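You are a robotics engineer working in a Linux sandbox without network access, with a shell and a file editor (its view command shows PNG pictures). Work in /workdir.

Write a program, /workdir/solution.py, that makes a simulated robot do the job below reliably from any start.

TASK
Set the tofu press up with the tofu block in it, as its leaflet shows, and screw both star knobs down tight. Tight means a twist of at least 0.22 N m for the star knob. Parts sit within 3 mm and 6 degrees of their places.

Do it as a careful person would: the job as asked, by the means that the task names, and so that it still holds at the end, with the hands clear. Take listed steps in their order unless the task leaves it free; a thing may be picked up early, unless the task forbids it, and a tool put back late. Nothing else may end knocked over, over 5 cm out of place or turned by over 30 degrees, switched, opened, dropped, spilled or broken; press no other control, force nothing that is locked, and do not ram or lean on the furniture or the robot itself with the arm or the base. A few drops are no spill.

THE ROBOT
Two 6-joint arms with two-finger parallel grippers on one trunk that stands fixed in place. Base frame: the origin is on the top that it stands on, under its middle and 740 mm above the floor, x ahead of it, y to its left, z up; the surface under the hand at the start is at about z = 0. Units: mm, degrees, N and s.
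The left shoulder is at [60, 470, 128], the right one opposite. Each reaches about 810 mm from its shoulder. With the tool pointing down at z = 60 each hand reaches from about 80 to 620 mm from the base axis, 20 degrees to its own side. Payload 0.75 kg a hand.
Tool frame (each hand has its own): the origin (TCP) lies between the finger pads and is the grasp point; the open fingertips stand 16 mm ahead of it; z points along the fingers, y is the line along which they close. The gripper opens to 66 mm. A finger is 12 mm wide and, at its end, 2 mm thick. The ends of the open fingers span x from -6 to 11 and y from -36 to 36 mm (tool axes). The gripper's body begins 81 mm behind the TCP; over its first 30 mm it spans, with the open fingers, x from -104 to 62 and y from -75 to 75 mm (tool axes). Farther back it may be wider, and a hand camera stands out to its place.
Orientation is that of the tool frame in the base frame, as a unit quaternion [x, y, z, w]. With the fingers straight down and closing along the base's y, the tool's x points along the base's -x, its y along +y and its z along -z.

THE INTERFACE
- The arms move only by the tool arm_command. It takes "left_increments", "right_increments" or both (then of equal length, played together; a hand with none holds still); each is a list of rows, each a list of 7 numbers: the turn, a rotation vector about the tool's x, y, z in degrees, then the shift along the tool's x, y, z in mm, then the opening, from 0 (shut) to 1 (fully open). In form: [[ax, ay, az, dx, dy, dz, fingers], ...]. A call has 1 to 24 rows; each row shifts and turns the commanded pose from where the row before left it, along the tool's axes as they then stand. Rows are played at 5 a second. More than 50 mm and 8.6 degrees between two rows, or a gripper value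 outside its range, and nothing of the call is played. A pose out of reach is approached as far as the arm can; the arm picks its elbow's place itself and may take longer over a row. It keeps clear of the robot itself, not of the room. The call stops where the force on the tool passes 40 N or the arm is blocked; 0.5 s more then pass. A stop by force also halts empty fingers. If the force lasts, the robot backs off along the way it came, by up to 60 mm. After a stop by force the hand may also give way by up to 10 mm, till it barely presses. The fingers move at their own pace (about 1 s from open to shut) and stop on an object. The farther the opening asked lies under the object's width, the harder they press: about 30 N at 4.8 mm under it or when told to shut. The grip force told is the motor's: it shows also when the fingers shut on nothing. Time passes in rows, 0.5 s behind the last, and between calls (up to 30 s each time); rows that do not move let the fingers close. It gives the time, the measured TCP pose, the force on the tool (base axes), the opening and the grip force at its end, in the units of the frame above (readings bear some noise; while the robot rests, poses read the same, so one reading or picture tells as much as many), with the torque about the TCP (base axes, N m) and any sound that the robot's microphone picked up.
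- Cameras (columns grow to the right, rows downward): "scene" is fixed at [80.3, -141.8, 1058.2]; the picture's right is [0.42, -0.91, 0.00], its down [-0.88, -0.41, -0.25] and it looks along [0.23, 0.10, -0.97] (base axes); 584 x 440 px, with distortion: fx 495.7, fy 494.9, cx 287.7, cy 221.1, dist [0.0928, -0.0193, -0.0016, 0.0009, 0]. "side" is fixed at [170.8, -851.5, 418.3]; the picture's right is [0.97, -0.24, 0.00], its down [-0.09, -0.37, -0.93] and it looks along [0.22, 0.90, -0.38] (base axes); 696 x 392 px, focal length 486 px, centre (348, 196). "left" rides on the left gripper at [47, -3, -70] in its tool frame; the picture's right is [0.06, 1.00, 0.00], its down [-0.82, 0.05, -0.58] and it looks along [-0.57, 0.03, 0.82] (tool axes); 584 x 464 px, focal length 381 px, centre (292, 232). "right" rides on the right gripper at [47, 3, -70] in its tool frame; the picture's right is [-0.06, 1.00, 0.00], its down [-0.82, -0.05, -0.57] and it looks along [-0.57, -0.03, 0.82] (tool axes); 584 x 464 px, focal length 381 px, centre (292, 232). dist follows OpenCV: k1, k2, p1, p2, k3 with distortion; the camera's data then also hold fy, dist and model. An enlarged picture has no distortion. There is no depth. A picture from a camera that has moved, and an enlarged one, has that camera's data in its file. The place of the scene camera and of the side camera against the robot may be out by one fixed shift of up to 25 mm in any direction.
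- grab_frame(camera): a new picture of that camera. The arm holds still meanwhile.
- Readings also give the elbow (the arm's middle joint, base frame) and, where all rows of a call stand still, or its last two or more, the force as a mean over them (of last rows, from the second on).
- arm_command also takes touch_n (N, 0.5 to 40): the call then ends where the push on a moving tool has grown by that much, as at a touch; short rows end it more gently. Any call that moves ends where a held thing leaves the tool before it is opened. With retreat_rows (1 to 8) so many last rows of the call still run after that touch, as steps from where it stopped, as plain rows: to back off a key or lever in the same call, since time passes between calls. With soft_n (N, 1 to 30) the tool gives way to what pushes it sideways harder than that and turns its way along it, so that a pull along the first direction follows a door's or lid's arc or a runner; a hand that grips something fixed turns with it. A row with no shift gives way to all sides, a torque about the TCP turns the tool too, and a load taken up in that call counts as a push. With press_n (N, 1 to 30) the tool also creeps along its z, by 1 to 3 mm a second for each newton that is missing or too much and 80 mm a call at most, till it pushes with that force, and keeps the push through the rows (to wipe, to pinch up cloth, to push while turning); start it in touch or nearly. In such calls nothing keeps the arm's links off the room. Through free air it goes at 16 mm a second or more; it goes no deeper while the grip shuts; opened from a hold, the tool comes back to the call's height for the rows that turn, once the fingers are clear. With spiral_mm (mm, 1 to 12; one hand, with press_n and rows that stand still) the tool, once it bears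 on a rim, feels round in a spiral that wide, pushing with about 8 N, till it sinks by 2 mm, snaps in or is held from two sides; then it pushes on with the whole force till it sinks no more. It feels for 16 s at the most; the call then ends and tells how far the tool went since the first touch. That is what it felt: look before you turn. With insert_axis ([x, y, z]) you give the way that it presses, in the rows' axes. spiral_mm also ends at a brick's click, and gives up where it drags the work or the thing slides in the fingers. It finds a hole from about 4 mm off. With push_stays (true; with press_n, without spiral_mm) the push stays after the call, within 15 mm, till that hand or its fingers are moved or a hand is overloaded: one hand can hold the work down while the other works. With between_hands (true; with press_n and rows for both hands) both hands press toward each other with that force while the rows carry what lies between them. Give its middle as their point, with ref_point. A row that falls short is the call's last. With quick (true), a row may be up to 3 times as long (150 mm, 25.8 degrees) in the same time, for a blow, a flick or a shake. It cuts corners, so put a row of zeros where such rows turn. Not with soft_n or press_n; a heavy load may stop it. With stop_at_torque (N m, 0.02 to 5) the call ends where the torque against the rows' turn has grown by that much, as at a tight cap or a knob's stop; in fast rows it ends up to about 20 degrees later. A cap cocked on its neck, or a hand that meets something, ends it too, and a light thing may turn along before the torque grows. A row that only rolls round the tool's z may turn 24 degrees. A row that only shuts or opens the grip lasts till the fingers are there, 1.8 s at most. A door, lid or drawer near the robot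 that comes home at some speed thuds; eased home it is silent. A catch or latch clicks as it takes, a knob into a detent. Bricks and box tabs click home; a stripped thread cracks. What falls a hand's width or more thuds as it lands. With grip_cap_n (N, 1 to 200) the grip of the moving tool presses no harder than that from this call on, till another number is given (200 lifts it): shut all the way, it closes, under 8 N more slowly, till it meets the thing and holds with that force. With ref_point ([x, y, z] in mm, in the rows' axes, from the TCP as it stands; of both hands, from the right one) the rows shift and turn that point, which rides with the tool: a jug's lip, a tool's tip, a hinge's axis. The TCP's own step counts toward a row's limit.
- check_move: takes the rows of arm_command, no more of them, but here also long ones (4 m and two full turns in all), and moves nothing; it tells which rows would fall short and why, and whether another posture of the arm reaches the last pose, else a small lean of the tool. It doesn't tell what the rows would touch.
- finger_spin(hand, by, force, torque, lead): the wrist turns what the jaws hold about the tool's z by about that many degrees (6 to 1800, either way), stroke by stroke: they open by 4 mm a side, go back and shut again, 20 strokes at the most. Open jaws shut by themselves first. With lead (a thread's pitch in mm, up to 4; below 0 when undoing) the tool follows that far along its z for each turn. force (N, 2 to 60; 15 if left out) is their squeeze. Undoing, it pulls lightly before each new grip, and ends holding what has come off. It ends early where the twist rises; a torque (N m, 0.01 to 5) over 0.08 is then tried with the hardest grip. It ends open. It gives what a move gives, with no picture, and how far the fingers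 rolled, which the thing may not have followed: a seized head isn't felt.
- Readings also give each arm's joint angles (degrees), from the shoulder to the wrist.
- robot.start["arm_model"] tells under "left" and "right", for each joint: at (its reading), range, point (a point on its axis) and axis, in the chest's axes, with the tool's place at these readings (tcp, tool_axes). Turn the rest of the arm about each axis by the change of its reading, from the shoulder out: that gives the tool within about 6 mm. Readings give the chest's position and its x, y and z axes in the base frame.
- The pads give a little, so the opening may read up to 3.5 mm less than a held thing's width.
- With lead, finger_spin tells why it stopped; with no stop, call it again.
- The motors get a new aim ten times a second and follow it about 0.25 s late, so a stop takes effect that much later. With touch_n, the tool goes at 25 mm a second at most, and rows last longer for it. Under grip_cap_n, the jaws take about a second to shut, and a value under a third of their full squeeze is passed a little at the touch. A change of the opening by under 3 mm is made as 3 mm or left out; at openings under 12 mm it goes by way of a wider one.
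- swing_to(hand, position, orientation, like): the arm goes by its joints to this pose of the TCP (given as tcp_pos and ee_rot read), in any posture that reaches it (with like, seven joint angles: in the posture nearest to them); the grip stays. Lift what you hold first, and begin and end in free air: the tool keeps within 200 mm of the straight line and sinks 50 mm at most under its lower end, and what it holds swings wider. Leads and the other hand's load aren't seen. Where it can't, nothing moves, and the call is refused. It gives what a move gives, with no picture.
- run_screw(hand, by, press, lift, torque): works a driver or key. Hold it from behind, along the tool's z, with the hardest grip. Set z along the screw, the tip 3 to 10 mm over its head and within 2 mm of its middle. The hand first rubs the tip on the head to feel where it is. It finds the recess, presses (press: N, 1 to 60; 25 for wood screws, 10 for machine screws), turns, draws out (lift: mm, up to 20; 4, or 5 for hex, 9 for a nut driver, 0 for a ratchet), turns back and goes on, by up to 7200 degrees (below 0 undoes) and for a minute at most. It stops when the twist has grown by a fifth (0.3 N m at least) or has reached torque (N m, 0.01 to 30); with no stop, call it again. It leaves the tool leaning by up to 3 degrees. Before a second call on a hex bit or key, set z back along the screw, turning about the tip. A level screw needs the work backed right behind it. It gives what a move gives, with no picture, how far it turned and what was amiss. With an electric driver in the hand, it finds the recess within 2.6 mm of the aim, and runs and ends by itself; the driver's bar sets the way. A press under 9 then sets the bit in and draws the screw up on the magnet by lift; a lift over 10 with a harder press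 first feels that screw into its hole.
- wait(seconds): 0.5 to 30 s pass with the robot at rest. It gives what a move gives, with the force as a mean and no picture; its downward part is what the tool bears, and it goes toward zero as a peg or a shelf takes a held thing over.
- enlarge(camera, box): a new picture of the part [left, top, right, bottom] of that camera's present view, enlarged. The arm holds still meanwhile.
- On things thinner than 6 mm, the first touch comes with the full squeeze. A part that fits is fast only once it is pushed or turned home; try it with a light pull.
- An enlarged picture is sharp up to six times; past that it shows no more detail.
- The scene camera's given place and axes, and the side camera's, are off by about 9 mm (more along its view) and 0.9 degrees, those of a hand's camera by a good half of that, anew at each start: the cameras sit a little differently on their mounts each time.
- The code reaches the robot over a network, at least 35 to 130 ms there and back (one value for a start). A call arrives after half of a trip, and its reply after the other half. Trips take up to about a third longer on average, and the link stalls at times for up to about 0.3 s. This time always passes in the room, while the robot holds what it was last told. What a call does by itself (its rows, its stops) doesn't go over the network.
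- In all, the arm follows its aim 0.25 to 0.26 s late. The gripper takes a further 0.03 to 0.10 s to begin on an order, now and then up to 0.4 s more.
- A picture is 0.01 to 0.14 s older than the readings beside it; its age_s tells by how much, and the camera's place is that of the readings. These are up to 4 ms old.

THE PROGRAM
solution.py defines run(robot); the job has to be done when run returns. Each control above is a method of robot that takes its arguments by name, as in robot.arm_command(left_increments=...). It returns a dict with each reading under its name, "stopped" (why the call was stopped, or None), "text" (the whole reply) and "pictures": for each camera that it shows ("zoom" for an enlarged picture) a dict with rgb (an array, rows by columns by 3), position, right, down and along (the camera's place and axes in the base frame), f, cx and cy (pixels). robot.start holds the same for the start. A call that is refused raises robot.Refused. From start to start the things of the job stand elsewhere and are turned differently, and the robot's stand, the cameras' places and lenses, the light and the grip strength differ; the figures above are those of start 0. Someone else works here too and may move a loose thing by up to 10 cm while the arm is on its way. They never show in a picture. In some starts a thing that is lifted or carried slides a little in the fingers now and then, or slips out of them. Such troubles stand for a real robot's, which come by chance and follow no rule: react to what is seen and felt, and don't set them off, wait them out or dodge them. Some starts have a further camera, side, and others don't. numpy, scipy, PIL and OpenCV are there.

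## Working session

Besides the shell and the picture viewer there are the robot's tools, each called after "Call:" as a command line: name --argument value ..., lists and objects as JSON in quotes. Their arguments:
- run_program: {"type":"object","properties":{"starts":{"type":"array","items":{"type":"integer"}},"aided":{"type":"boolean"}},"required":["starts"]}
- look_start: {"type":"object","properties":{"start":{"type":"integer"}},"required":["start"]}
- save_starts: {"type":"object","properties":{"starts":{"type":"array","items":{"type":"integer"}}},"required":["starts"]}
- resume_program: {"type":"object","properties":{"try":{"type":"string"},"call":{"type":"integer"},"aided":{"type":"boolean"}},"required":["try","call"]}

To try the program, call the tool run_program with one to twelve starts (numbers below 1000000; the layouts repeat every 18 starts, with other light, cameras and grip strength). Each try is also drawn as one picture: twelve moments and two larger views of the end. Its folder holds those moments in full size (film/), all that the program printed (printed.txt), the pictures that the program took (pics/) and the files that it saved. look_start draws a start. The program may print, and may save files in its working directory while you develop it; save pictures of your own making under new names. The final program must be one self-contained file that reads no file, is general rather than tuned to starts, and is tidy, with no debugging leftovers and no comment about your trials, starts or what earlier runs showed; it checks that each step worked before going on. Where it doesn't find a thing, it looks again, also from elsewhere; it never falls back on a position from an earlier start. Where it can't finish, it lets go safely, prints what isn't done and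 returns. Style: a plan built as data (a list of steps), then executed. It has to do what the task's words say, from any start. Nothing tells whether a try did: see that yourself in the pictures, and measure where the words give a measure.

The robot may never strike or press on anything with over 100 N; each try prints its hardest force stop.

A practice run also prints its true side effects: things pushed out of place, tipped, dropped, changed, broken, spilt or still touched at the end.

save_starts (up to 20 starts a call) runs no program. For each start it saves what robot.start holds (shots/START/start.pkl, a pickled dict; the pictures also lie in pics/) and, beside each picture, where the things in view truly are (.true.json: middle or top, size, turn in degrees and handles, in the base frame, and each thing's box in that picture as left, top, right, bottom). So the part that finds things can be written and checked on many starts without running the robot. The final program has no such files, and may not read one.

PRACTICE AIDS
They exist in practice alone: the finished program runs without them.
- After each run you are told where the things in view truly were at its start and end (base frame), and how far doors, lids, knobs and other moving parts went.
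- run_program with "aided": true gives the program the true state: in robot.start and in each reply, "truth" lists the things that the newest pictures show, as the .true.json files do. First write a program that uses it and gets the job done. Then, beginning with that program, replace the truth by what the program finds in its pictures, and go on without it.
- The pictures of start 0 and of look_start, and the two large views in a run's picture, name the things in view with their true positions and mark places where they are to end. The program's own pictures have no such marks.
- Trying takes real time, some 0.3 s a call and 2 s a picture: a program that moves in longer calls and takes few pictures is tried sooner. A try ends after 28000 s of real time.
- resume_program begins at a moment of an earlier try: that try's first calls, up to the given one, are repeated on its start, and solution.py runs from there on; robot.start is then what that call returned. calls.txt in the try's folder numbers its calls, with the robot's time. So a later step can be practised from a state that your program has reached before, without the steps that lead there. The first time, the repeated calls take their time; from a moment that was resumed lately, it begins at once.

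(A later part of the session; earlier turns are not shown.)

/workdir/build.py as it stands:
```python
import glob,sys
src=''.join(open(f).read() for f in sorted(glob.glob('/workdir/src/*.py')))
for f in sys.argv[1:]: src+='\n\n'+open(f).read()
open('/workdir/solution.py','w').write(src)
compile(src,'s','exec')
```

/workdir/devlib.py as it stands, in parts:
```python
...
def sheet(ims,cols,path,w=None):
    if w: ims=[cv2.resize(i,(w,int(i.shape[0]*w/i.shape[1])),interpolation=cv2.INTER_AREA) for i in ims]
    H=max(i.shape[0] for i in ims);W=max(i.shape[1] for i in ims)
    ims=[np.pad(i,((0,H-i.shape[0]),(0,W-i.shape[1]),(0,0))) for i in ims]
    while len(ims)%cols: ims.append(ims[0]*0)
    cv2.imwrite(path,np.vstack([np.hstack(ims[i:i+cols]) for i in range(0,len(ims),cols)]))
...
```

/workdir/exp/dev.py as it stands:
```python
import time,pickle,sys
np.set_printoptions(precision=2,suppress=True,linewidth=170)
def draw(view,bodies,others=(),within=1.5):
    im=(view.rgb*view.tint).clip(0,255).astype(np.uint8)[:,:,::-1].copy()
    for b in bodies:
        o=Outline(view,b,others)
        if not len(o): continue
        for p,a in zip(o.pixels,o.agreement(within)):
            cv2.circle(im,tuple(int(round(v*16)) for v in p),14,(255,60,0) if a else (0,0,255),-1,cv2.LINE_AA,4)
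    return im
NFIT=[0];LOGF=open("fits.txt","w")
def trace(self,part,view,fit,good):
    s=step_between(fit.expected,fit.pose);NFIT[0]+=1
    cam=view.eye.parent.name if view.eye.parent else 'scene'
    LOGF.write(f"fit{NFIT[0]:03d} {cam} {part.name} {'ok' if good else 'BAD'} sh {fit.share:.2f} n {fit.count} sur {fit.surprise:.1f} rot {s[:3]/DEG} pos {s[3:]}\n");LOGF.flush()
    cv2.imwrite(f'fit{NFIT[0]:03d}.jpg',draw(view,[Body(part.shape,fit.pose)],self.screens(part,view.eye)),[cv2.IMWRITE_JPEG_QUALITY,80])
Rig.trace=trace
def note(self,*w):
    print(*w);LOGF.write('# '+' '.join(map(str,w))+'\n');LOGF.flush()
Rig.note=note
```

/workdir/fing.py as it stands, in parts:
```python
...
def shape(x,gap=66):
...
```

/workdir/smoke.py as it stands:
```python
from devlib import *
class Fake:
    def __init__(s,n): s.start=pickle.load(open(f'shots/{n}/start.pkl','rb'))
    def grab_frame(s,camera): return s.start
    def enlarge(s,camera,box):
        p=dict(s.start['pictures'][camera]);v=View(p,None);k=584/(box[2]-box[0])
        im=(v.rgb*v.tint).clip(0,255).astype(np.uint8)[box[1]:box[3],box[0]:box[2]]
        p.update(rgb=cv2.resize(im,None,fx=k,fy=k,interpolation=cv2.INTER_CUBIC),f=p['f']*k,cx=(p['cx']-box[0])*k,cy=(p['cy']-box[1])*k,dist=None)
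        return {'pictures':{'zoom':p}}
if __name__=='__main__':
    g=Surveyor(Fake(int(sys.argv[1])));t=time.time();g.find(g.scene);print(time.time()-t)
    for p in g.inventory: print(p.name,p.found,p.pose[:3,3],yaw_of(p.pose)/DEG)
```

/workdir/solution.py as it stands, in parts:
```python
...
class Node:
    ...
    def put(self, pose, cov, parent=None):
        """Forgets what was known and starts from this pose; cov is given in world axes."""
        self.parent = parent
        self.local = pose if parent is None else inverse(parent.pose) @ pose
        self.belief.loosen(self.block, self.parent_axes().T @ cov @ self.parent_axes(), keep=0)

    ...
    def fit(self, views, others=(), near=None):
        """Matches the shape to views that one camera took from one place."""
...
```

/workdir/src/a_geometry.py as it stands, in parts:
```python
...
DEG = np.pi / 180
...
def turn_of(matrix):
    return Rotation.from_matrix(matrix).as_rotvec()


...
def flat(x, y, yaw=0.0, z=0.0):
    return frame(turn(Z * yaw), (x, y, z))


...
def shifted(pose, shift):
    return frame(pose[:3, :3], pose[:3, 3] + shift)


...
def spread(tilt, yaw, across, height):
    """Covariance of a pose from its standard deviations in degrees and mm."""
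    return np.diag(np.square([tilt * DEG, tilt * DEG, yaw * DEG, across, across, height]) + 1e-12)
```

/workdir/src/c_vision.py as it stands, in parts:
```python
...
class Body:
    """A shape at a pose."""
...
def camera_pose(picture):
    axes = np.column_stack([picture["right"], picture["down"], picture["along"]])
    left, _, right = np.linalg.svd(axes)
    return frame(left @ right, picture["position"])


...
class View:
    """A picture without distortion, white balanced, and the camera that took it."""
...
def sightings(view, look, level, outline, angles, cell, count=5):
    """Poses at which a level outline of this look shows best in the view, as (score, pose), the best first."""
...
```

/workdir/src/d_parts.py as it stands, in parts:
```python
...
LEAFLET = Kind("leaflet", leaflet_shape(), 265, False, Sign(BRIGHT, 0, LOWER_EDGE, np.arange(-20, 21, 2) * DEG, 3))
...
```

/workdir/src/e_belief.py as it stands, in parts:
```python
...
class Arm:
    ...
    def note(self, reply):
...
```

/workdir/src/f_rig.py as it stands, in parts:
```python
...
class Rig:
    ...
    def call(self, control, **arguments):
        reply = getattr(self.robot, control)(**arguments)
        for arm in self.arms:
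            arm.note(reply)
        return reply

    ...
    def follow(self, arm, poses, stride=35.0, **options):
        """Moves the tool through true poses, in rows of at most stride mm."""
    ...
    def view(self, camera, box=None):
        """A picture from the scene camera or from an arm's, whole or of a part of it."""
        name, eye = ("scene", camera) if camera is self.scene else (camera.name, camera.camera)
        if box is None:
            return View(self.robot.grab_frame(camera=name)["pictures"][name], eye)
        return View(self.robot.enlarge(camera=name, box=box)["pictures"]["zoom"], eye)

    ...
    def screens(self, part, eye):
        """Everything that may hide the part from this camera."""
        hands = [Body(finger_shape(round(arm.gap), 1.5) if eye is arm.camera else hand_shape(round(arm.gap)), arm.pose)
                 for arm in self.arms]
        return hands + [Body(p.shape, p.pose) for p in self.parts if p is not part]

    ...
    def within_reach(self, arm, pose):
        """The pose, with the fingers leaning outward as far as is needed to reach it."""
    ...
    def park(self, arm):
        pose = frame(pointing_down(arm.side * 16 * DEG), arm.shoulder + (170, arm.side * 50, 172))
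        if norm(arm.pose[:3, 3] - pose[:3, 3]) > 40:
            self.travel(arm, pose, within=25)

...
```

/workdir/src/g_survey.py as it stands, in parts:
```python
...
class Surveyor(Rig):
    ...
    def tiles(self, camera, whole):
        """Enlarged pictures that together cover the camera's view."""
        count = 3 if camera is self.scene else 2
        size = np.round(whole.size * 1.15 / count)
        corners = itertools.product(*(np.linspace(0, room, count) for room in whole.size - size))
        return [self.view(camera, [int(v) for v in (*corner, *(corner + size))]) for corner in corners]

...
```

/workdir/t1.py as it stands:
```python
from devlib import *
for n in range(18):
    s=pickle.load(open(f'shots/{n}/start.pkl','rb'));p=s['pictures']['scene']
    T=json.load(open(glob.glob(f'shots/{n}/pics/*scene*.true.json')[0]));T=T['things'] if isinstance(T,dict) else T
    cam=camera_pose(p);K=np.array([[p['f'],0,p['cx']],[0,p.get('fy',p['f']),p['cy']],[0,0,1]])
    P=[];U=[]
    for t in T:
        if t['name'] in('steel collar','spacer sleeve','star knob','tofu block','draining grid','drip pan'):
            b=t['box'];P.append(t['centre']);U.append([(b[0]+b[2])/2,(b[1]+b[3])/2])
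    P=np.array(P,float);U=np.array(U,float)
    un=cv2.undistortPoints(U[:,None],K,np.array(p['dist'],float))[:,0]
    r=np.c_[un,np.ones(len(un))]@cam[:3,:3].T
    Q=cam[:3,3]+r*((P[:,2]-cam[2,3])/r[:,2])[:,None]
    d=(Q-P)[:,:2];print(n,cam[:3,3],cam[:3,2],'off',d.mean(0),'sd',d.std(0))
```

```bash
cd /workdir && sed -i "s/if t\['name'\] in(/if 'box' in t and t['name'] in(/" t1.py && python3 t1.py
```

```text
0 [  80.3 -141.8 1058.2] [ 0.23  0.1  -0.97] off [-20.09 -15.83] sd [10.57  8.01]
1 [ -51.3   26.9 1129.6] [ 0.22  0.01 -0.98] off [17.71 15.94] sd [3.72 2.97]
2 [   6.2 -183.  1083.9] [ 0.23  0.18 -0.96] off [-7.71 -5.5 ] sd [6.19 3.45]
3 [-132.6   14.9 1464.2] [ 0.27  0.02 -0.96] off [ 3.06 30.25] sd [ 3.42 12.16]
4 [-206.1  -93.3 1386. ] [ 0.31  0.06 -0.95] off [13.3  -7.56] sd [3.71 4.91]
5 [  69.4 -234.5 1104.1] [ 0.21  0.18 -0.96] off [ -7.47 -23.42] sd [2.49 4.54]
6 [  71.9   14.3 1120.1] [ 0.16 -0.02 -0.99] off [  5.94 -23.34] sd [4.09 7.39]
7 [-108.7  -57.4 1091.6] [ 0.26  0.11 -0.96] off [16.03 15.77] sd [2.89 1.92]
8 [ -53.    35.4 1108. ] [ 0.28  0.04 -0.96] off [-8.82 11.21] sd [3.06 4.1 ]
9 [ -38.7  134.2 1091.6] [ 0.17 -0.11 -0.98] off [-4.4  17.06] sd [ 3.43 16.59]
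10 [-195.9  -17.3 1078. ] [ 0.34  0.03 -0.94] off [ 0.84 -1.08] sd [2.44 2.02]
11 [ -71.5 -224.9 1361.3] [ 0.25  0.21 -0.95] off [ -8.96 -26.69] sd [7.39 8.82]
12 [  18.3   89.7 1066.5] [ 0.19 -0.06 -0.98] off [ 10.15 -30.24] sd [ 5.74 13.97]
13 [ 510.8  139.9 1159.7] [-0.26 -0.14 -0.96] off [-0.2   1.08] sd [1.75 1.91]
14 [ -35.7  235.9 1161.3] [ 0.3  -0.15 -0.94] off [-4.8  25.45] sd [1.17 1.71]
15 [ -81.  -122.6 1003.5] [ 0.36  0.16 -0.92] off [  7.88 -20.87] sd [5.55 8.28]
16 [  84.2  191.8 1159. ] [ 0.06 -0.12 -0.99] off [-13.35 -37.26] sd [5.91 8.52]
17 [-125.7  -21.9 1060.2] [ 0.29 -0.04 -0.96] off [-12.46  11.13] sd [4.   4.69]
```

```bash
cd /workdir && cat > t2.py <<'E'
from smoke import *
ims=[]
for n in (0,1,2,3,6,7):
    g=Surveyor(Fake(n));v=g.view(g.scene)
    sc,pose=sightings(v,*LEAFLET.sign,count=1)[0]
    L=g.leaflet;L.put(pose,spread(4,3,20,0.5))
    f=L.fit([v],g.screens(L,v.eye),spread(3,2,4,1));print(n,sc,pose[:3,3],f.pose[:3,3],turn_of(f.pose[:3,:3])/DEG,f.share,f.count)
    T=json.load(open(f'shots/{n}/pics/000_scene.true.json'));T=T['things'] if isinstance(T,dict) else T
    print([t for t in T if 'leaf' in t['name']])
    ims.append(draw(v,[Body(L.shape,f.pose)]))
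sheet(ims,3,'tmp/a.jpg')
E
python3 t2.py
```

```text
0 0.8137527704238892 [495.  24.   0.] [493.05  23.02   4.72] [-0.26 -3.98 -0.63] 0.9322033898305084 59
[{'name': 'tofu press leaflet', 'centre': [613.0, 43.0, 133.0], 'size': [420.0, 193.0, 265.0], 'yaw': -90.0, 'tilt': 0, 'foot_top_z': [0.0, 265.0], 'box': [215, -4, 446, 184]}]
1 0.7231084108352661 [ -33. -228.    0.] [ -32.49 -235.8     0.82] [-1.17 -2.7   1.06] 0.6825396825396826 63
[{'name': 'tofu press leaflet', 'centre': [609.0, 53.0, 133.0], 'size': [420.0, 193.0, 265.0], 'yaw': -92.0, 'tilt': 0, 'foot_top_z': [0.0, 265.0], 'box': [174, -3, 375, 94]}]
2 0.607452392578125 [525. -78.   0.] [521.3  -98.26   7.25] [-0.29 -2.73 -0.54] 0.5652173913043478 46
[{'name': 'tofu press leaflet', 'centre': [626.0, 15.0, 133.0], 'size': [420.0, 193.0, 265.0], 'yaw': -90.0, 'tilt': 0, 'foot_top_z': [0.0, 265.0], 'box': [304, -6, 533, 184]}]
3 0.7061316967010498 [702. 432.   0.] [699.84 427.75  -2.3 ] [ 0.33  0.17 -0.2 ] 0.5853658536585366 41
[{'name': 'tofu press leaflet', 'centre': [577.0, 61.0, 133.0], 'size': [420.0, 193.0, 265.0], 'yaw': -89.0, 'tilt': 0, 'foot_top_z': [0.0, 265.0], 'box': [193, 33, 376, 149]}]
6 0.7306171655654907 [ -54. -270.    0.] [ -55.11 -260.83    0.56] [ 4.55 -6.71 -1.05] 0.7 50
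[{'name': 'tofu press leaflet', 'centre': [620.0, 1.0, 133.0], 'size': [420.0, 193.0, 265.0], 'yaw': -88.0, 'tilt': 0, 'foot_top_z': [0.0, 265.0], 'box': [138, -4, 369, 115]}]
7 0.689241886138916 [450.   3.   0.] [447.12  12.29   4.29] [-4.88 -1.52 -3.52] 0.8 30
[{'name': 'tofu press leaflet', 'centre': [527.0, 63.0, 133.0], 'size': [420.0, 193.0, 265.0], 'yaw': -91.0, 'tilt': 0, 'foot_top_z': [0.0, 265.0], 'box': [244, -5, 483, 153]}]
```

View /workdir/tmp/a.jpg

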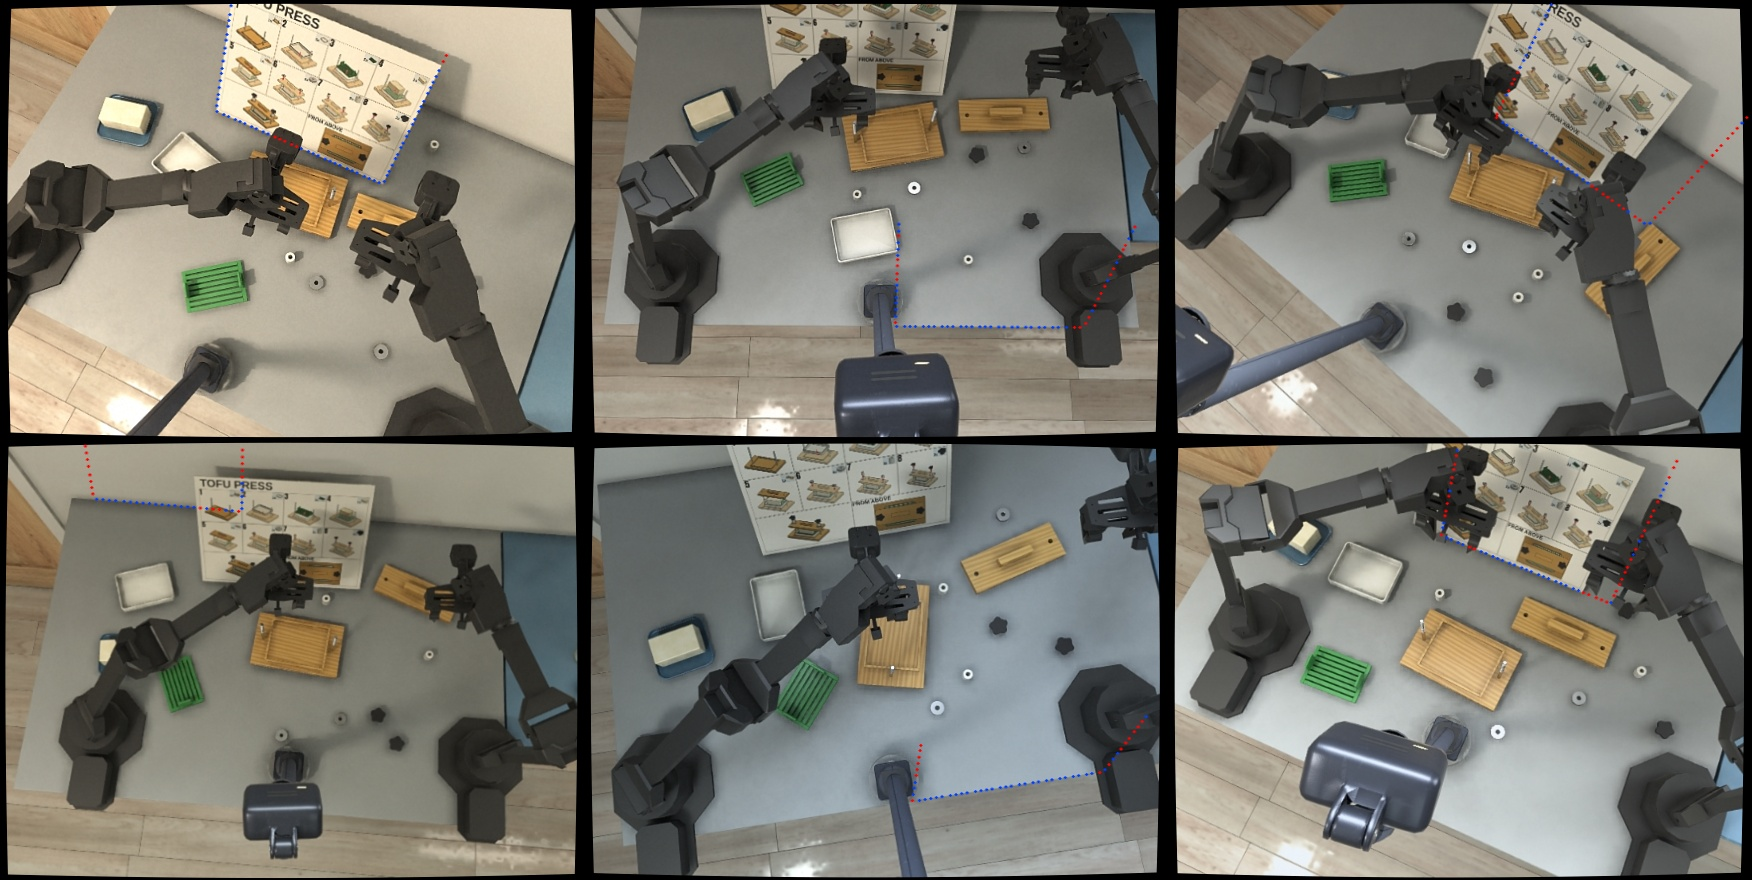

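```bash
cd /workdir && cat > exp/e9.py <<'E'
def run(robot):
    g=Surveyor(robot)
    for arm in g.arms:
        g.follow(arm, [g.within_reach(arm, shifted(arm.pose, Z * max(5.0, 270 - arm.pose[2, 3])))])
    for arm in g.arms: g.park(arm)
    r=g.call('wait',seconds=0.5);s=robot.grab_frame(camera='scene')
    h,w=s['pictures']['scene']['rgb'].shape[:2];tiles=[]
    for i in range(4):
        for j in range(4):
            box=[w*i//4,h*j//4,w*(i+1)//4,h*(j+1)//4]
            tiles.append((box,robot.enlarge(camera='scene',box=box)['pictures']['zoom']))
    pickle.dump(dict(start=robot.start,now=r,scene=s,tiles=tiles),open('parked.pkl','wb'))
    print(' '*2500)
E
python3 build.py exp/dev.py exp/e9.py
```

```text
(no output)
```

Call:
run_program --starts '[18,19,20,21,23,24,25,26,27,28,29,30]' --aided true

```text
start 18: the program ran to its end; ended at 11 s after 22 calls; force stops 0; side effects: none; picture: runs/013_start18/film.png
truly, at the start (base frame, mm): press base middle [406.0, 10.0, 66.0], turned -83.0 degrees; drip pan middle [366.0, 241.0, 11.0], turned -105.0 degrees; draining grid middle [153.0, 69.0, 19.0], turned -53.0 degrees; tofu block middle [410.0, 428.0, 25.0], turned -78.0 degrees; pressing board middle [441.0, -236.0, 17.0], turned -85.0 degrees; steel collar middle [252.0, -123.0, 4.0], turned 68.0 degrees; spacer sleeve middle [647.0, -235.0, 12.0], turned -126.0 degrees; steel collar middle [180.0, -301.0, 4.0], turned -48.0 degrees; spacer sleeve middle [275.0, -51.0, 12.0], turned -139.0 degrees; star knob middle [323.0, -210.0, 11.0], turned -86.0 degrees; star knob middle [381.0, -415.0, 11.0], turned -90.0 degrees; tofu press leaflet middle [613.0, 43.0, 133.0], turned -90.0 degrees; tofu dish middle [410.0, 428.0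, 5.0], turned -78.0 degrees
truly, at the end (base frame, mm): press base middle [406.0, 10.0, 66.0], turned -83.0 degrees; drip pan middle [366.0, 241.0, 11.0], turned -105.0 degrees; draining grid middle [153.0, 69.0, 19.0], turned -53.0 degrees; tofu block middle [410.0, 428.0, 25.0], turned -78.0 degrees; pressing board middle [441.0, -236.0, 17.0], turned -85.0 degrees; steel collar middle [252.0, -123.0, 4.0], turned 68.0 degrees; spacer sleeve middle [647.0, -235.0, 12.0], turned -126.0 degrees; steel collar middle [180.0, -301.0, 4.0], turned -48.0 degrees; spacer sleeve middle [275.0, -51.0, 12.0], turned -139.0 degrees; star knob middle [323.0, -210.0, 11.0], turned -86.0 degrees; star knob middle [381.0, -415.0, 11.0], turned -90.0 degrees; tofu dish middle [410.0, 428.0, 5.0], turned -78.0 degrees; salt pot middle [307.0, -790.0, 21.0], turned -90.0 degrees; juice glass middle [397.0, -790.0, 43.0], turned -90.0 degrees

start 19: the program ran to its end; ended at 11 s after 22 calls; force stops 0; side effects: none; picture: runs/013_start19/film.png
truly, at the start (base frame, mm): press base middle [393.0, -30.0, 66.0], turned 100.0 degrees; drip pan middle [151.0, 35.0, 11.0], turned -79.0 degrees; draining grid middle [286.0, 256.0, 19.0], turned -64.0 degrees; tofu block middle [447.0, 409.0, 25.0], turned -65.0 degrees; pressing board middle [454.0, -301.0, 17.0], turned 92.0 degrees; steel collar middle [267.0, -81.0, 4.0], turned -26.0 degrees; spacer sleeve middle [246.0, 53.0, 12.0], turned 87.0 degrees; steel collar middle [372.0, -348.0, 4.0], turned 158.0 degrees; spacer sleeve middle [96.0, -200.0, 12.0], turned -141.0 degrees; star knob middle [189.0, -349.0, 11.0], turned -107.0 degrees; star knob middle [348.0, -231.0, 11.0], turned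 -116.0 degrees; tofu press leaflet middle [609.0, 53.0, 133.0], turned -92.0 degrees; tofu dish middle [447.0, 409.0, 5.0], turned -65.0 degrees
truly, at the end (base frame, mm): press base middle [393.0, -30.0, 66.0], turned 100.0 degrees; drip pan middle [151.0, 35.0, 11.0], turned -79.0 degrees; draining grid middle [286.0, 256.0, 19.0], turned -64.0 degrees; tofu block middle [447.0, 409.0, 25.0], turned -65.0 degrees; pressing board middle [454.0, -301.0, 17.0], turned 92.0 degrees; steel collar middle [267.0, -81.0, 4.0], turned -26.0 degrees; spacer sleeve middle [246.0, 53.0, 12.0], turned 87.0 degrees; steel collar middle [372.0, -348.0, 4.0], turned 158.0 degrees; spacer sleeve middle [96.0, -200.0, 12.0], turned -141.0 degrees; star knob middle [189.0, -349.0, 11.0], turned -107.0 degrees; star knob middle [348.0, -231.0, 11.0], turned -116.0 degrees; tofu dish middle [447.0, 409.0, 5.0], turned -65.0 degrees; salt pot middle [307.0, -790.0, 21.0], turned -90.0 degrees; juice glass middle [397.0, -790.0, 43.0], turned -90.0 degrees

start 20: the program ran to its end; ended at 11 s after 22 calls; force stops 0; side effects: none; picture: runs/013_start20/film.png
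truly, at the start (base frame, mm): press base middle [406.0, -10.0, 66.0], turned -70.0 degrees; drip pan middle [427.0, 209.0, 11.0], turned 16.0 degrees; draining grid middle [210.0, 263.0, 19.0], turned -44.0 degrees; tofu block middle [341.0, 453.0, 25.0], turned -67.0 degrees; pressing board middle [421.0, -331.0, 17.0], turned -7.0 degrees; steel collar middle [178.0, 84.0, 4.0], turned 143.0 degrees; spacer sleeve middle [222.0, -177.0, 12.0], turned -22.0 degrees; steel collar middle [246.0, -29.0, 4.0], turned 5.0 degrees; spacer sleeve middle [287.0, -180.0, 12.0], turned 23.0 degrees; star knob middle [53.0, -219.0, 11.0], turned -8.0 degrees; star knob middle [117.0, -95.0, 11.0], turned 94.0 degrees; tofu press leaflet middle [626.0, 15.0, 133.0], turned -90.0 degrees
truly, at the end (base frame, mm): press base middle [406.0, -10.0, 66.0], turned -70.0 degrees; drip pan middle [427.0, 209.0, 11.0], turned 16.0 degrees; draining grid middle [210.0, 263.0, 19.0], turned -44.0 degrees; tofu block middle [341.0, 453.0, 25.0], turned -67.0 degrees; pressing board middle [421.0, -331.0, 17.0], turned -7.0 degrees; steel collar middle [178.0, 84.0, 4.0], turned 143.0 degrees; spacer sleeve middle [222.0, -177.0, 12.0], turned -22.0 degrees; steel collar middle [246.0, -29.0, 4.0], turned 5.0 degrees; spacer sleeve middle [287.0, -180.0, 12.0], turned 23.0 degrees; star knob middle [53.0, -219.0, 11.0], turned -8.0 degrees; star knob middle [117.0, -95.0, 11.0], turned 94.0 degrees; tofu dish middle [341.0, 453.0, 5.0], turned -67.0 degrees; salt pot middle [307.0, -790.0, 21.0], turned -90.0 degrees; juice glass middle [397.0, -790.0, 43.0], turned -90.0 degrees

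start 21: the program ran to its end; ended at 10 s after 22 calls; force stops 0; side effects: none; picture: runs/013_start21/film.png
truly, at the start (base frame, mm): press base middle [314.0, 2.0, 66.0], turned 85.0 degrees; drip pan middle [442.0, 417.0, 11.0], turned -71.0 degrees; draining grid middle [190.0, 292.0, 19.0], turned 24.0 degrees; tofu block middle [255.0, 448.0, 25.0], turned -83.0 degrees; pressing board middle [485.0, -304.0, 17.0], turned 69.0 degrees; steel collar middle [132.0, -119.0, 4.0], turned 142.0 degrees; spacer sleeve middle [314.0, -337.0, 12.0], turned -124.0 degrees; steel collar middle [79.0, 24.0, 4.0], turned -110.0 degrees; spacer sleeve middle [445.0, -64.0, 12.0], turned -142.0 degrees; star knob middle [147.0, -212.0, 11.0], turned -5.0 degrees; star knob middle [80.0, -261.0, 11.0], turned 135.0 degrees; tofu press leaflet middle [577.0, 61.0, 133.0], turned -89.0 degrees
truly, at the end (base frame, mm): press base middle [314.0, 2.0, 66.0], turned 85.0 degrees; drip pan middle [442.0, 417.0, 11.0], turned -71.0 degrees; draining grid middle [190.0, 292.0, 19.0], turned 24.0 degrees; tofu block middle [255.0, 448.0, 25.0], turned -83.0 degrees; pressing board middle [485.0, -304.0, 17.0], turned 69.0 degrees; steel collar middle [132.0, -119.0, 4.0], turned 142.0 degrees; spacer sleeve middle [314.0, -337.0, 12.0], turned -124.0 degrees; steel collar middle [79.0, 24.0, 4.0], turned -110.0 degrees; spacer sleeve middle [445.0, -64.0, 12.0], turned -142.0 degrees; star knob middle [147.0, -212.0, 11.0], turned -5.0 degrees; star knob middle [80.0, -261.0, 11.0], turned 135.0 degrees; tofu dish middle [255.0, 448.0, 5.0], turned -83.0 degrees; salt pot middle [257.0, -740.0, 21.0], turned -90.0 degrees; juice glass middle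 [347.0, -740.0, 43.0], turned -90.0 degrees; oil cruet middle [367.0, -840.0, 46.0], turned -90.0 degrees

start 23: the program ran to its end; ended at 11 s after 22 calls; force stops 0; side effects: none; picture: runs/013_start23/film.png
truly, at the start (base frame, mm): press base middle [404.0, -25.0, 66.0], turned 110.0 degrees; drip pan middle [390.0, 219.0, 11.0], turned -56.0 degrees; draining grid middle [152.0, 68.0, 19.0], turned 53.0 degrees; tofu block middle [251.0, 395.0, 25.0], turned -92.0 degrees; pressing board middle [544.0, -302.0, 17.0], turned -168.0 degrees; steel collar middle [282.0, -213.0, 4.0], turned -35.0 degrees; spacer sleeve middle [232.0, -147.0, 12.0], turned -4.0 degrees; steel collar middle [231.0, -61.0, 4.0], turned -114.0 degrees; spacer sleeve middle [393.0, -386.0, 12.0], turned 155.0 degrees; star knob middle [288.0, -327.0, 11.0], turned 100.0 degrees; star knob middle [363.0, -254.0, 11.0], turned -127.0 degrees; tofu press leaflet middle [626.0, 15.0, 133.0], turned -90.0 degrees; tofu dish middle [251.0, 395.0, 5.0], turned -92.0 degrees
truly, at the end (base frame, mm): press base middle [404.0, -25.0, 66.0], turned 110.0 degrees; drip pan middle [390.0, 219.0, 11.0], turned -56.0 degrees; draining grid middle [152.0, 68.0, 19.0], turned 53.0 degrees; tofu block middle [251.0, 395.0, 25.0], turned -92.0 degrees; pressing board middle [544.0, -302.0, 17.0], turned -168.0 degrees; steel collar middle [282.0, -213.0, 4.0], turned -35.0 degrees; spacer sleeve middle [232.0, -147.0, 12.0], turned -4.0 degrees; steel collar middle [231.0, -61.0, 4.0], turned -114.0 degrees; spacer sleeve middle [393.0, -386.0, 12.0], turned 155.0 degrees; star knob middle [288.0, -327.0, 11.0], turned 100.0 degrees; star knob middle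 [363.0, -254.0, 11.0], turned -127.0 degrees; tofu dish middle [251.0, 395.0, 5.0], turned -92.0 degrees; salt pot middle [307.0, -790.0, 21.0], turned -90.0 degrees; juice glass middle [397.0, -790.0, 43.0], turned -90.0 degrees

start 24: the program ran to its end; ended at 8 s after 22 calls; force stops 0; side effects: none; picture: runs/013_start24/film.png
truly, at the start (base frame, mm): press base middle [297.0, -48.0, 66.0], turned -13.0 degrees; drip pan middle [397.0, 185.0, 11.0], turned -176.0 degrees; draining grid middle [200.0, 155.0, 19.0], turned -39.0 degrees; tofu block middle [339.0, 407.0, 25.0], turned -79.0 degrees; pressing board middle [427.0, -333.0, 17.0], turned -74.0 degrees; steel collar middle [530.0, -332.0, 4.0], turned -117.0 degrees; spacer sleeve middle [380.0, -169.0, 12.0], turned 85.0 degrees; steel collar middle [129.0, -114.0, 4.0], turned 4.0 degrees; spacer sleeve middle [188.0, -187.0, 12.0], turned -56.0 degrees; star knob middle [280.0, -272.0, 11.0], turned -69.0 degrees; star knob middle [217.0, -401.0, 11.0], turned -49.0 degrees; tofu dish middle [339.0, 407.0, 5.0], turned -79.0 degrees
truly, at the end (base frame, mm): press base middle [297.0, -48.0, 66.0], turned -13.0 degrees; drip pan middle [397.0, 185.0, 11.0], turned -176.0 degrees; draining grid middle [200.0, 155.0, 19.0], turned -39.0 degrees; tofu block middle [339.0, 407.0, 25.0], turned -79.0 degrees; pressing board middle [427.0, -333.0, 17.0], turned -74.0 degrees; steel collar middle [530.0, -332.0, 4.0], turned -117.0 degrees; spacer sleeve middle [380.0, -169.0, 12.0], turned 85.0 degrees; steel collar middle [129.0, -114.0, 4.0], turned 4.0 degrees; spacer sleeve middle [188.0, -187.0, 12.0], turned -56.0 degrees; star knob middle [280.0,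 -272.0, 11.0], turned -69.0 degrees; star knob middle [217.0, -401.0, 11.0], turned -49.0 degrees; tofu dish middle [339.0, 407.0, 5.0], turned -79.0 degrees; juice glass middle [397.0, -840.0, 43.0], turned -90.0 degrees

start 25: the program ran to its end; ended at 11 s after 22 calls; force stops 0; side effects: none; picture: runs/013_start25/film.png
truly, at the start (base frame, mm): press base middle [174.0, 41.0, 66.0], turned -94.0 degrees; drip pan middle [273.0, 316.0, 11.0], turned -89.0 degrees; draining grid middle [39.0, 274.0, 19.0], turned -88.0 degrees; tofu block middle [296.0, 503.0, 25.0], turned -100.0 degrees; pressing board middle [321.0, -140.0, 17.0], turned -91.0 degrees; steel collar middle [196.0, -221.0, 4.0], turned -57.0 degrees; spacer sleeve middle [301.0, -321.0, 12.0], turned 109.0 degrees; steel collar middle [61.0, -90.0, 4.0], turned 163.0 degrees; spacer sleeve middle [291.0, 143.0, 12.0], turned 121.0 degrees; star knob middle [201.0, -405.0, 11.0], turned -18.0 degrees; star knob middle [421.0, -249.0, 11.0], turned -74.0 degrees; tofu press leaflet middle [527.0, 63.0, 133.0], turned -91.0 degrees
truly, at the end (base frame, mm): press base middle [174.0, 41.0, 66.0], turned -94.0 degrees; drip pan middle [273.0, 316.0, 11.0], turned -89.0 degrees; draining grid middle [39.0, 274.0, 19.0], turned -88.0 degrees; tofu block middle [296.0, 503.0, 25.0], turned -100.0 degrees; pressing board middle [321.0, -140.0, 17.0], turned -91.0 degrees; steel collar middle [196.0, -221.0, 4.0], turned -57.0 degrees; spacer sleeve middle [301.0, -321.0, 12.0], turned 109.0 degrees; steel collar middle [61.0, -90.0, 4.0], turned 163.0 degrees; spacer sleeve middle [291.0, 143.0, 12.0], turned 121.0 degrees; star knob middle [201.0, -405.0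, 11.0], turned -18.0 degrees; star knob middle [421.0, -249.0, 11.0], turned -74.0 degrees; tofu dish middle [296.0, 503.0, 5.0], turned -100.0 degrees; juice glass middle [297.0, -740.0, 43.0], turned -90.0 degrees; salt pot middle [207.0, -740.0, 21.0], turned -90.0 degrees; oil cruet middle [317.0, -840.0, 46.0], turned -90.0 degrees; light switch rocker middle [634.0, 500.0, 453.0], turned to 7.0 degrees (shut -7.0, open 7.0)
truly, parts that move: light switch rocker turns from -7 (shut) to 7 (open) degrees: 7 at the start, 7 to 7 on the way, 7 at the end

start 26: the program ran to its end; ended at 11 s after 22 calls; force stops 0; side effects: none; picture: runs/013_start26/film.png
truly, at the start (base frame, mm): press base middle [335.0, 62.0, 66.0], turned -86.0 degrees; drip pan middle [376.0, 301.0, 11.0], turned -54.0 degrees; draining grid middle [154.0, 258.0, 19.0], turned -3.0 degrees; tofu block middle [392.0, 486.0, 25.0], turned -91.0 degrees; pressing board middle [508.0, -257.0, 17.0], turned 179.0 degrees; steel collar middle [205.0, 135.0, 4.0], turned 21.0 degrees; spacer sleeve middle [276.0, -262.0, 12.0], turned -111.0 degrees; steel collar middle [185.0, 67.0, 4.0], turned 135.0 degrees; spacer sleeve middle [301.0, -164.0, 12.0], turned 85.0 degrees; star knob middle [182.0, -150.0, 11.0], turned -116.0 degrees; star knob middle [361.0, -134.0, 11.0], turned 137.0 degrees; tofu press leaflet middle [621.0, 33.0, 133.0], turned -87.0 degrees
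truly, at the end (base frame, mm): press base middle [335.0, 62.0, 66.0], turned -86.0 degrees; drip pan middle [376.0, 301.0, 11.0], turned -54.0 degrees; draining grid middle [154.0, 258.0, 19.0], turned -3.0 degrees; tofu block middle [392.0, 486.0, 25.0], turned -91.0 degrees; pressing board middle [508.0, -257.0, 17.0], turned 179.0 degrees; steel collar middle [205.0, 135.0, 4.0], turned 21.0 degrees; spacer sleeve middle [276.0, -262.0, 12.0], turned -111.0 degrees; steel collar middle [185.0, 67.0, 4.0], turned 135.0 degrees; spacer sleeve middle [301.0, -164.0, 12.0], turned 85.0 degrees; star knob middle [182.0, -150.0, 11.0], turned -116.0 degrees; star knob middle [361.0, -134.0, 11.0], turned 137.0 degrees; tofu dish middle [392.0, 486.0, 5.0], turned -91.0 degrees; salt pot middle [307.0, -740.0, 21.0], turned -90.0 degrees; juice glass middle [397.0, -740.0, 43.0], turned -90.0 degrees; pepper shaker middle [237.0, -840.0, 31.0], turned -90.0 degrees

start 27: the program ran to its end; ended at 11 s after 22 calls; force stops 0; side effects: none; picture: runs/013_start27/film.png
truly, at the start (base frame, mm): press base middle [333.0, 94.0, 66.0], turned 93.0 degrees; drip pan middle [342.0, 300.0, 11.0], turned -90.0 degrees; draining grid middle [116.0, 195.0, 19.0], turned 64.0 degrees; tofu block middle [273.0, 468.0, 25.0], turned -97.0 degrees; pressing board middle [360.0, -215.0, 17.0], turned -96.0 degrees; steel collar middle [14.0, -196.0, 4.0], turned 104.0 degrees; spacer sleeve middle [239.0, -118.0, 12.0], turned 136.0 degrees; steel collar middle [209.0, -61.0, 4.0], turned 87.0 degrees; spacer sleeve middle [127.0, 80.0, 12.0], turned -124.0 degrees; star knob middle [264.0, -401.0, 11.0], turned -154.0 degrees; star knob middle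 [223.0, -285.0, 11.0], turned 42.0 degrees; tofu press leaflet middle [533.0, 49.0, 133.0], turned -90.0 degrees
truly, at the end (base frame, mm): press base middle [333.0, 94.0, 66.0], turned 93.0 degrees; drip pan middle [342.0, 300.0, 11.0], turned -90.0 degrees; draining grid middle [116.0, 195.0, 19.0], turned 64.0 degrees; tofu block middle [273.0, 468.0, 25.0], turned -97.0 degrees; pressing board middle [360.0, -215.0, 17.0], turned -96.0 degrees; steel collar middle [14.0, -196.0, 4.0], turned 104.0 degrees; spacer sleeve middle [239.0, -118.0, 12.0], turned 136.0 degrees; steel collar middle [209.0, -61.0, 4.0], turned 87.0 degrees; spacer sleeve middle [127.0, 80.0, 12.0], turned -124.0 degrees; star knob middle [264.0, -401.0, 11.0], turned -154.0 degrees; star knob middle [223.0, -285.0, 11.0], turned 42.0 degrees; tofu dish middle [273.0, 468.0, 5.0], turned -97.0 degrees; juice glass middle [297.0, -740.0, 43.0], turned -90.0 degrees; salt pot middle [207.0, -740.0, 21.0], turned -90.0 degrees; oil cruet middle [317.0, -840.0, 46.0], turned -90.0 degrees; light switch rocker middle [633.0, 500.0, 453.0], turned to 7.0 degrees (shut -7.0, open 7.0)
truly, parts that move: light switch rocker turns from -7 (shut) to 7 (open) degrees: 7 at the start, 7 to 7 on the way, 7 at the end

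start 28: the program ran to its end; ended at 9 s after 22 calls; force stops 0; side effects: none; picture: runs/013_start28/film.png
truly, at the start (base frame, mm): press base middle [223.0, 10.0, 66.0], turned 76.0 degrees; drip pan middle [278.0, 260.0, 11.0], turned 179.0 degrees; draining grid middle [74.0, 250.0, 19.0], turned 145.0 degrees; tofu block middle [269.0, 453.0, 25.0], turned -120.0 degrees; pressing board middle [399.0, -330.0, 17.0], turned -12.0 degrees; steel collar middle [199.0, -269.0, 4.0], turned 71.0 degrees; spacer sleeve middle [168.0, -316.0, 12.0], turned 62.0 degrees; steel collar middle [33.0, -185.0, 4.0], turned -155.0 degrees; spacer sleeve middle [88.0, -115.0, 12.0], turned 42.0 degrees; star knob middle [355.0, -88.0, 11.0], turned 87.0 degrees; star knob middle [206.0, -454.0, 11.0], turned 139.0 degrees; tofu dish middle [269.0, 453.0, 5.0], turned -120.0 degrees
truly, at the end (base frame, mm): press base middle [223.0, 10.0, 66.0], turned 76.0 degrees; drip pan middle [278.0, 260.0, 11.0], turned 179.0 degrees; draining grid middle [74.0, 250.0, 19.0], turned 145.0 degrees; tofu block middle [269.0, 453.0, 25.0], turned -120.0 degrees; pressing board middle [399.0, -330.0, 17.0], turned -12.0 degrees; steel collar middle [199.0, -269.0, 4.0], turned 71.0 degrees; spacer sleeve middle [168.0, -316.0, 12.0], turned 62.0 degrees; steel collar middle [33.0, -185.0, 4.0], turned -155.0 degrees; spacer sleeve middle [88.0, -115.0, 12.0], turned 42.0 degrees; star knob middle [355.0, -88.0, 11.0], turned 87.0 degrees; star knob middle [206.0, -454.0, 11.0], turned 139.0 degrees; tofu dish middle [269.0, 453.0, 5.0], turned -120.0 degrees; juice glass middle [297.0, -790.0, 43.0], turned -90.0 degrees; salt pot middle [207.0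, -790.0, 21.0], turned -90.0 degrees

start 29: the program ran to its end; ended at 11 s after 22 calls; force stops 0; side effects: none; picture: runs/013_start29/film.png
truly, at the start (base frame, mm): press base middle [254.0, 87.0, 66.0], turned 98.0 degrees; drip pan middle [439.0, 309.0, 11.0], turned 91.0 degrees; draining grid middle [237.0, 286.0, 19.0], turned 180.0 degrees; tofu block middle [320.0, 487.0, 25.0], turned -102.0 degrees; pressing board middle [435.0, -205.0, 17.0], turned -94.0 degrees; steel collar middle [121.0, -14.0, 4.0], turned -79.0 degrees; spacer sleeve middle [423.0, 170.0, 12.0], turned -65.0 degrees; steel collar middle [239.0, -76.0, 4.0], turned 72.0 degrees; spacer sleeve middle [255.0, -203.0, 12.0], turned 39.0 degrees; star knob middle [325.0, -291.0, 11.0], turned 112.0 degrees; star knob middle [425.0, 45.0, 11.0], turned 177.0 degrees; tofu press leaflet middle [624.0, 93.0, 133.0], turned -92.0 degrees; tofu dish middle [320.0, 487.0, 5.0], turned -102.0 degrees
truly, at the end (base frame, mm): press base middle [254.0, 87.0, 66.0], turned 98.0 degrees; drip pan middle [439.0, 309.0, 11.0], turned 91.0 degrees; draining grid middle [237.0, 286.0, 19.0], turned 180.0 degrees; tofu block middle [320.0, 487.0, 25.0], turned -102.0 degrees; pressing board middle [435.0, -205.0, 17.0], turned -94.0 degrees; steel collar middle [121.0, -14.0, 4.0], turned -79.0 degrees; spacer sleeve middle [423.0, 170.0, 12.0], turned -65.0 degrees; steel collar middle [239.0, -76.0, 4.0], turned 72.0 degrees; spacer sleeve middle [255.0, -203.0, 12.0], turned 39.0 degrees; star knob middle [325.0, -291.0, 11.0], turned 112.0 degrees; star knob middle [425.0, 45.0, 11.0], turned 177.0 degrees; tofu dish middle [320.0, 487.0, 5.0],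 turned -102.0 degrees; salt pot middle [307.0, -740.0, 21.0], turned -90.0 degrees; juice glass middle [397.0, -740.0, 43.0], turned -90.0 degrees

start 30: the program ran to its end; ended at 11 s after 22 calls; force stops 0; side effects: none; picture: runs/013_start30/film.png
truly, at the start (base frame, mm): press base middle [373.0, -27.0, 66.0], turned 179.0 degrees; drip pan middle [408.0, 230.0, 11.0], turned -15.0 degrees; draining grid middle [163.0, 209.0, 19.0], turned -108.0 degrees; tofu block middle [248.0, 421.0, 25.0], turned -90.0 degrees; pressing board middle [258.0, -329.0, 17.0], turned 55.0 degrees; steel collar middle [423.0, -317.0, 4.0], turned 90.0 degrees; spacer sleeve middle [180.0, 64.0, 12.0], turned 35.0 degrees; steel collar middle [430.0, -173.0, 4.0], turned 19.0 degrees; spacer sleeve middle [230.0, -3.0, 12.0], turned -105.0 degrees; star knob middle [164.0, -16.0, 11.0], turned 110.0 degrees; star knob middle [214.0, -110.0, 11.0], turned -126.0 degrees; tofu press leaflet middle [622.0, 105.0, 133.0], turned -87.0 degrees; tofu dish middle [248.0, 421.0, 5.0], turned -90.0 degrees
truly, at the end (base frame, mm): press base middle [373.0, -27.0, 66.0], turned 179.0 degrees; drip pan middle [408.0, 230.0, 11.0], turned -15.0 degrees; draining grid middle [163.0, 209.0, 19.0], turned -108.0 degrees; tofu block middle [248.0, 421.0, 25.0], turned -90.0 degrees; pressing board middle [258.0, -329.0, 17.0], turned 55.0 degrees; steel collar middle [423.0, -317.0, 4.0], turned 90.0 degrees; spacer sleeve middle [180.0, 64.0, 12.0], turned 35.0 degrees; steel collar middle [430.0, -173.0, 4.0], turned 19.0 degrees; spacer sleeve middle [230.0, -3.0, 12.0], turned -105.0 degrees; star knob middle [164.0, -16.0, 11.0], turned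 110.0 degrees; star knob middle [214.0, -110.0, 11.0], turned -126.0 degrees; tofu dish middle [248.0, 421.0, 5.0], turned -90.0 degrees; salt pot middle [307.0, -790.0, 21.0], turned -90.0 degrees; juice glass middle [397.0, -790.0, 43.0], turned -90.0 degrees
```

```bash
cd /workdir && cat > smoke.py <<'E'
from devlib import *
NAMES={'base':'press base','leaflet':'tofu press leaflet'}
def truth(r,name):
    t=r['truth'];t=t['things'] if isinstance(t,dict) else t
    return [flat(x['centre'][0],x['centre'][1],x['yaw']*DEG,x['foot_top_z'][0]) for x in t if x['name']==NAMES.get(name,name)]
class Fake:
    def __init__(s,n):
        d=s.d=pickle.load(open(f'runs/013_start{n}/parked.pkl','rb'));s.start=d['start']
    def grab_frame(s,camera): return s.d['scene']
    def enlarge(s,camera,box):
        p0=s.d['scene']['pictures']['scene'];h,w=p0['rgb'].shape[:2];k=w/(box[2]-box[0])
        # undistorted box centre
        K=np.array([[p0['f'],0,p0['cx']],[0,p0.get('fy',p0['f']),p0['cy']],[0,0,1]])
        c=cv2.undistortPoints(np.array([[[(box[0]+box[2])/2,(box[1]+box[3])/2]]],float),K,np.array(p0.get('dist') or [0]*5,float))[0,0]
        f=p0['f']*k;cx,cy=w/2-c[0]*f,h/2-c[1]*f
        R0=camera_pose(p0)[:3,:3];Kn=np.array([[f,0,cx-.5],[0,f,cy-.5],[0,0,1]])
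        acc=np.zeros((h,w,3));ws=np.zeros((h,w,1))
        src=[(t,1) for _,t in s.d['tiles']]
        v=View(p0,None);src.append((dict(p0,rgb=(v.rgb*v.tint).clip(0,255).astype(np.uint8)),1e-3))
        for t,wt in src:
            Kt=np.array([[t['f'],0,t['cx']-.5],[0,t['f'],t['cy']-.5],[0,0,1]])
            H=Kn@R0.T@camera_pose(t)[:3,:3]@np.linalg.inv(Kt)
            m=cv2.warpPerspective(np.ones(t['rgb'].shape[:2],np.float32),H,(w,h),flags=cv2.INTER_NEAREST)[...,None]*wt
            if m.any(): acc+=cv2.warpPerspective(t['rgb'],H,(w,h),flags=cv2.INTER_CUBIC,borderMode=cv2.BORDER_REPLICATE)*m;ws+=m
        return {'pictures':{'zoom':dict(p0,rgb=(acc/np.maximum(ws,1e-9)).clip(0,255).astype(np.uint8),f=f,cx=cx,cy=cy,dist=None)}}
STARTS=[18,19,20,21,23,24,25,26,27,28,29,30]
def make(n,cls=None):
    r=Fake(n);g=(cls or Surveyor)(r)
    for a in g.arms: a.note(r.d['now'])
    return g
E
python3 - <<'E'
from smoke import *
d=pickle.load(open('runs/013_start18/parked.pkl','rb'))
for b,t in d['tiles'][:3]: print(b,{k:v for k,v in t.items() if k!='rgb'},t['rgb'].shape)
ims=[Fake(n).d['scene']['pictures']['scene']['rgb'][:,:,::-1] for n in STARTS]
sheet(ims,4,'tmp/a.jpg',w=480)
E
```

```text
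[0, 0, 146, 110] {'position': array([ -29.5,  105. , 1037.6]), 'right': array([-0.15, -0.99,  0.  ]), 'down': array([-0.93,  0.14, -0.34]), 'along': array([ 0.34, -0.05, -0.94]), 'f': 1563.2, 'cx': 1140.8, 'cy': 879.4, 'age_s': 0.019} (443, 584, 3)
[0, 110, 146, 220] {'position': array([ -29.5,  105. , 1037.6]), 'right': array([-0.15, -0.99,  0.  ]), 'down': array([-0.93,  0.14, -0.34]), 'along': array([ 0.34, -0.05, -0.94]), 'f': 1548.6, 'cx': 1141.2, 'cy': 445.9, 'age_s': 0.023} (443, 584, 3)
[0, 220, 146, 330] {'position': array([ -29.5,  105. , 1037.6]), 'right': array([-0.15, -0.99,  0.  ]), 'down': array([-0.93,  0.14, -0.34]), 'along': array([ 0.34, -0.05, -0.94]), 'f': 1547.4, 'cx': 1141.2, 'cy': 4.1, 'age_s': 0.05} (443, 584, 3)
```

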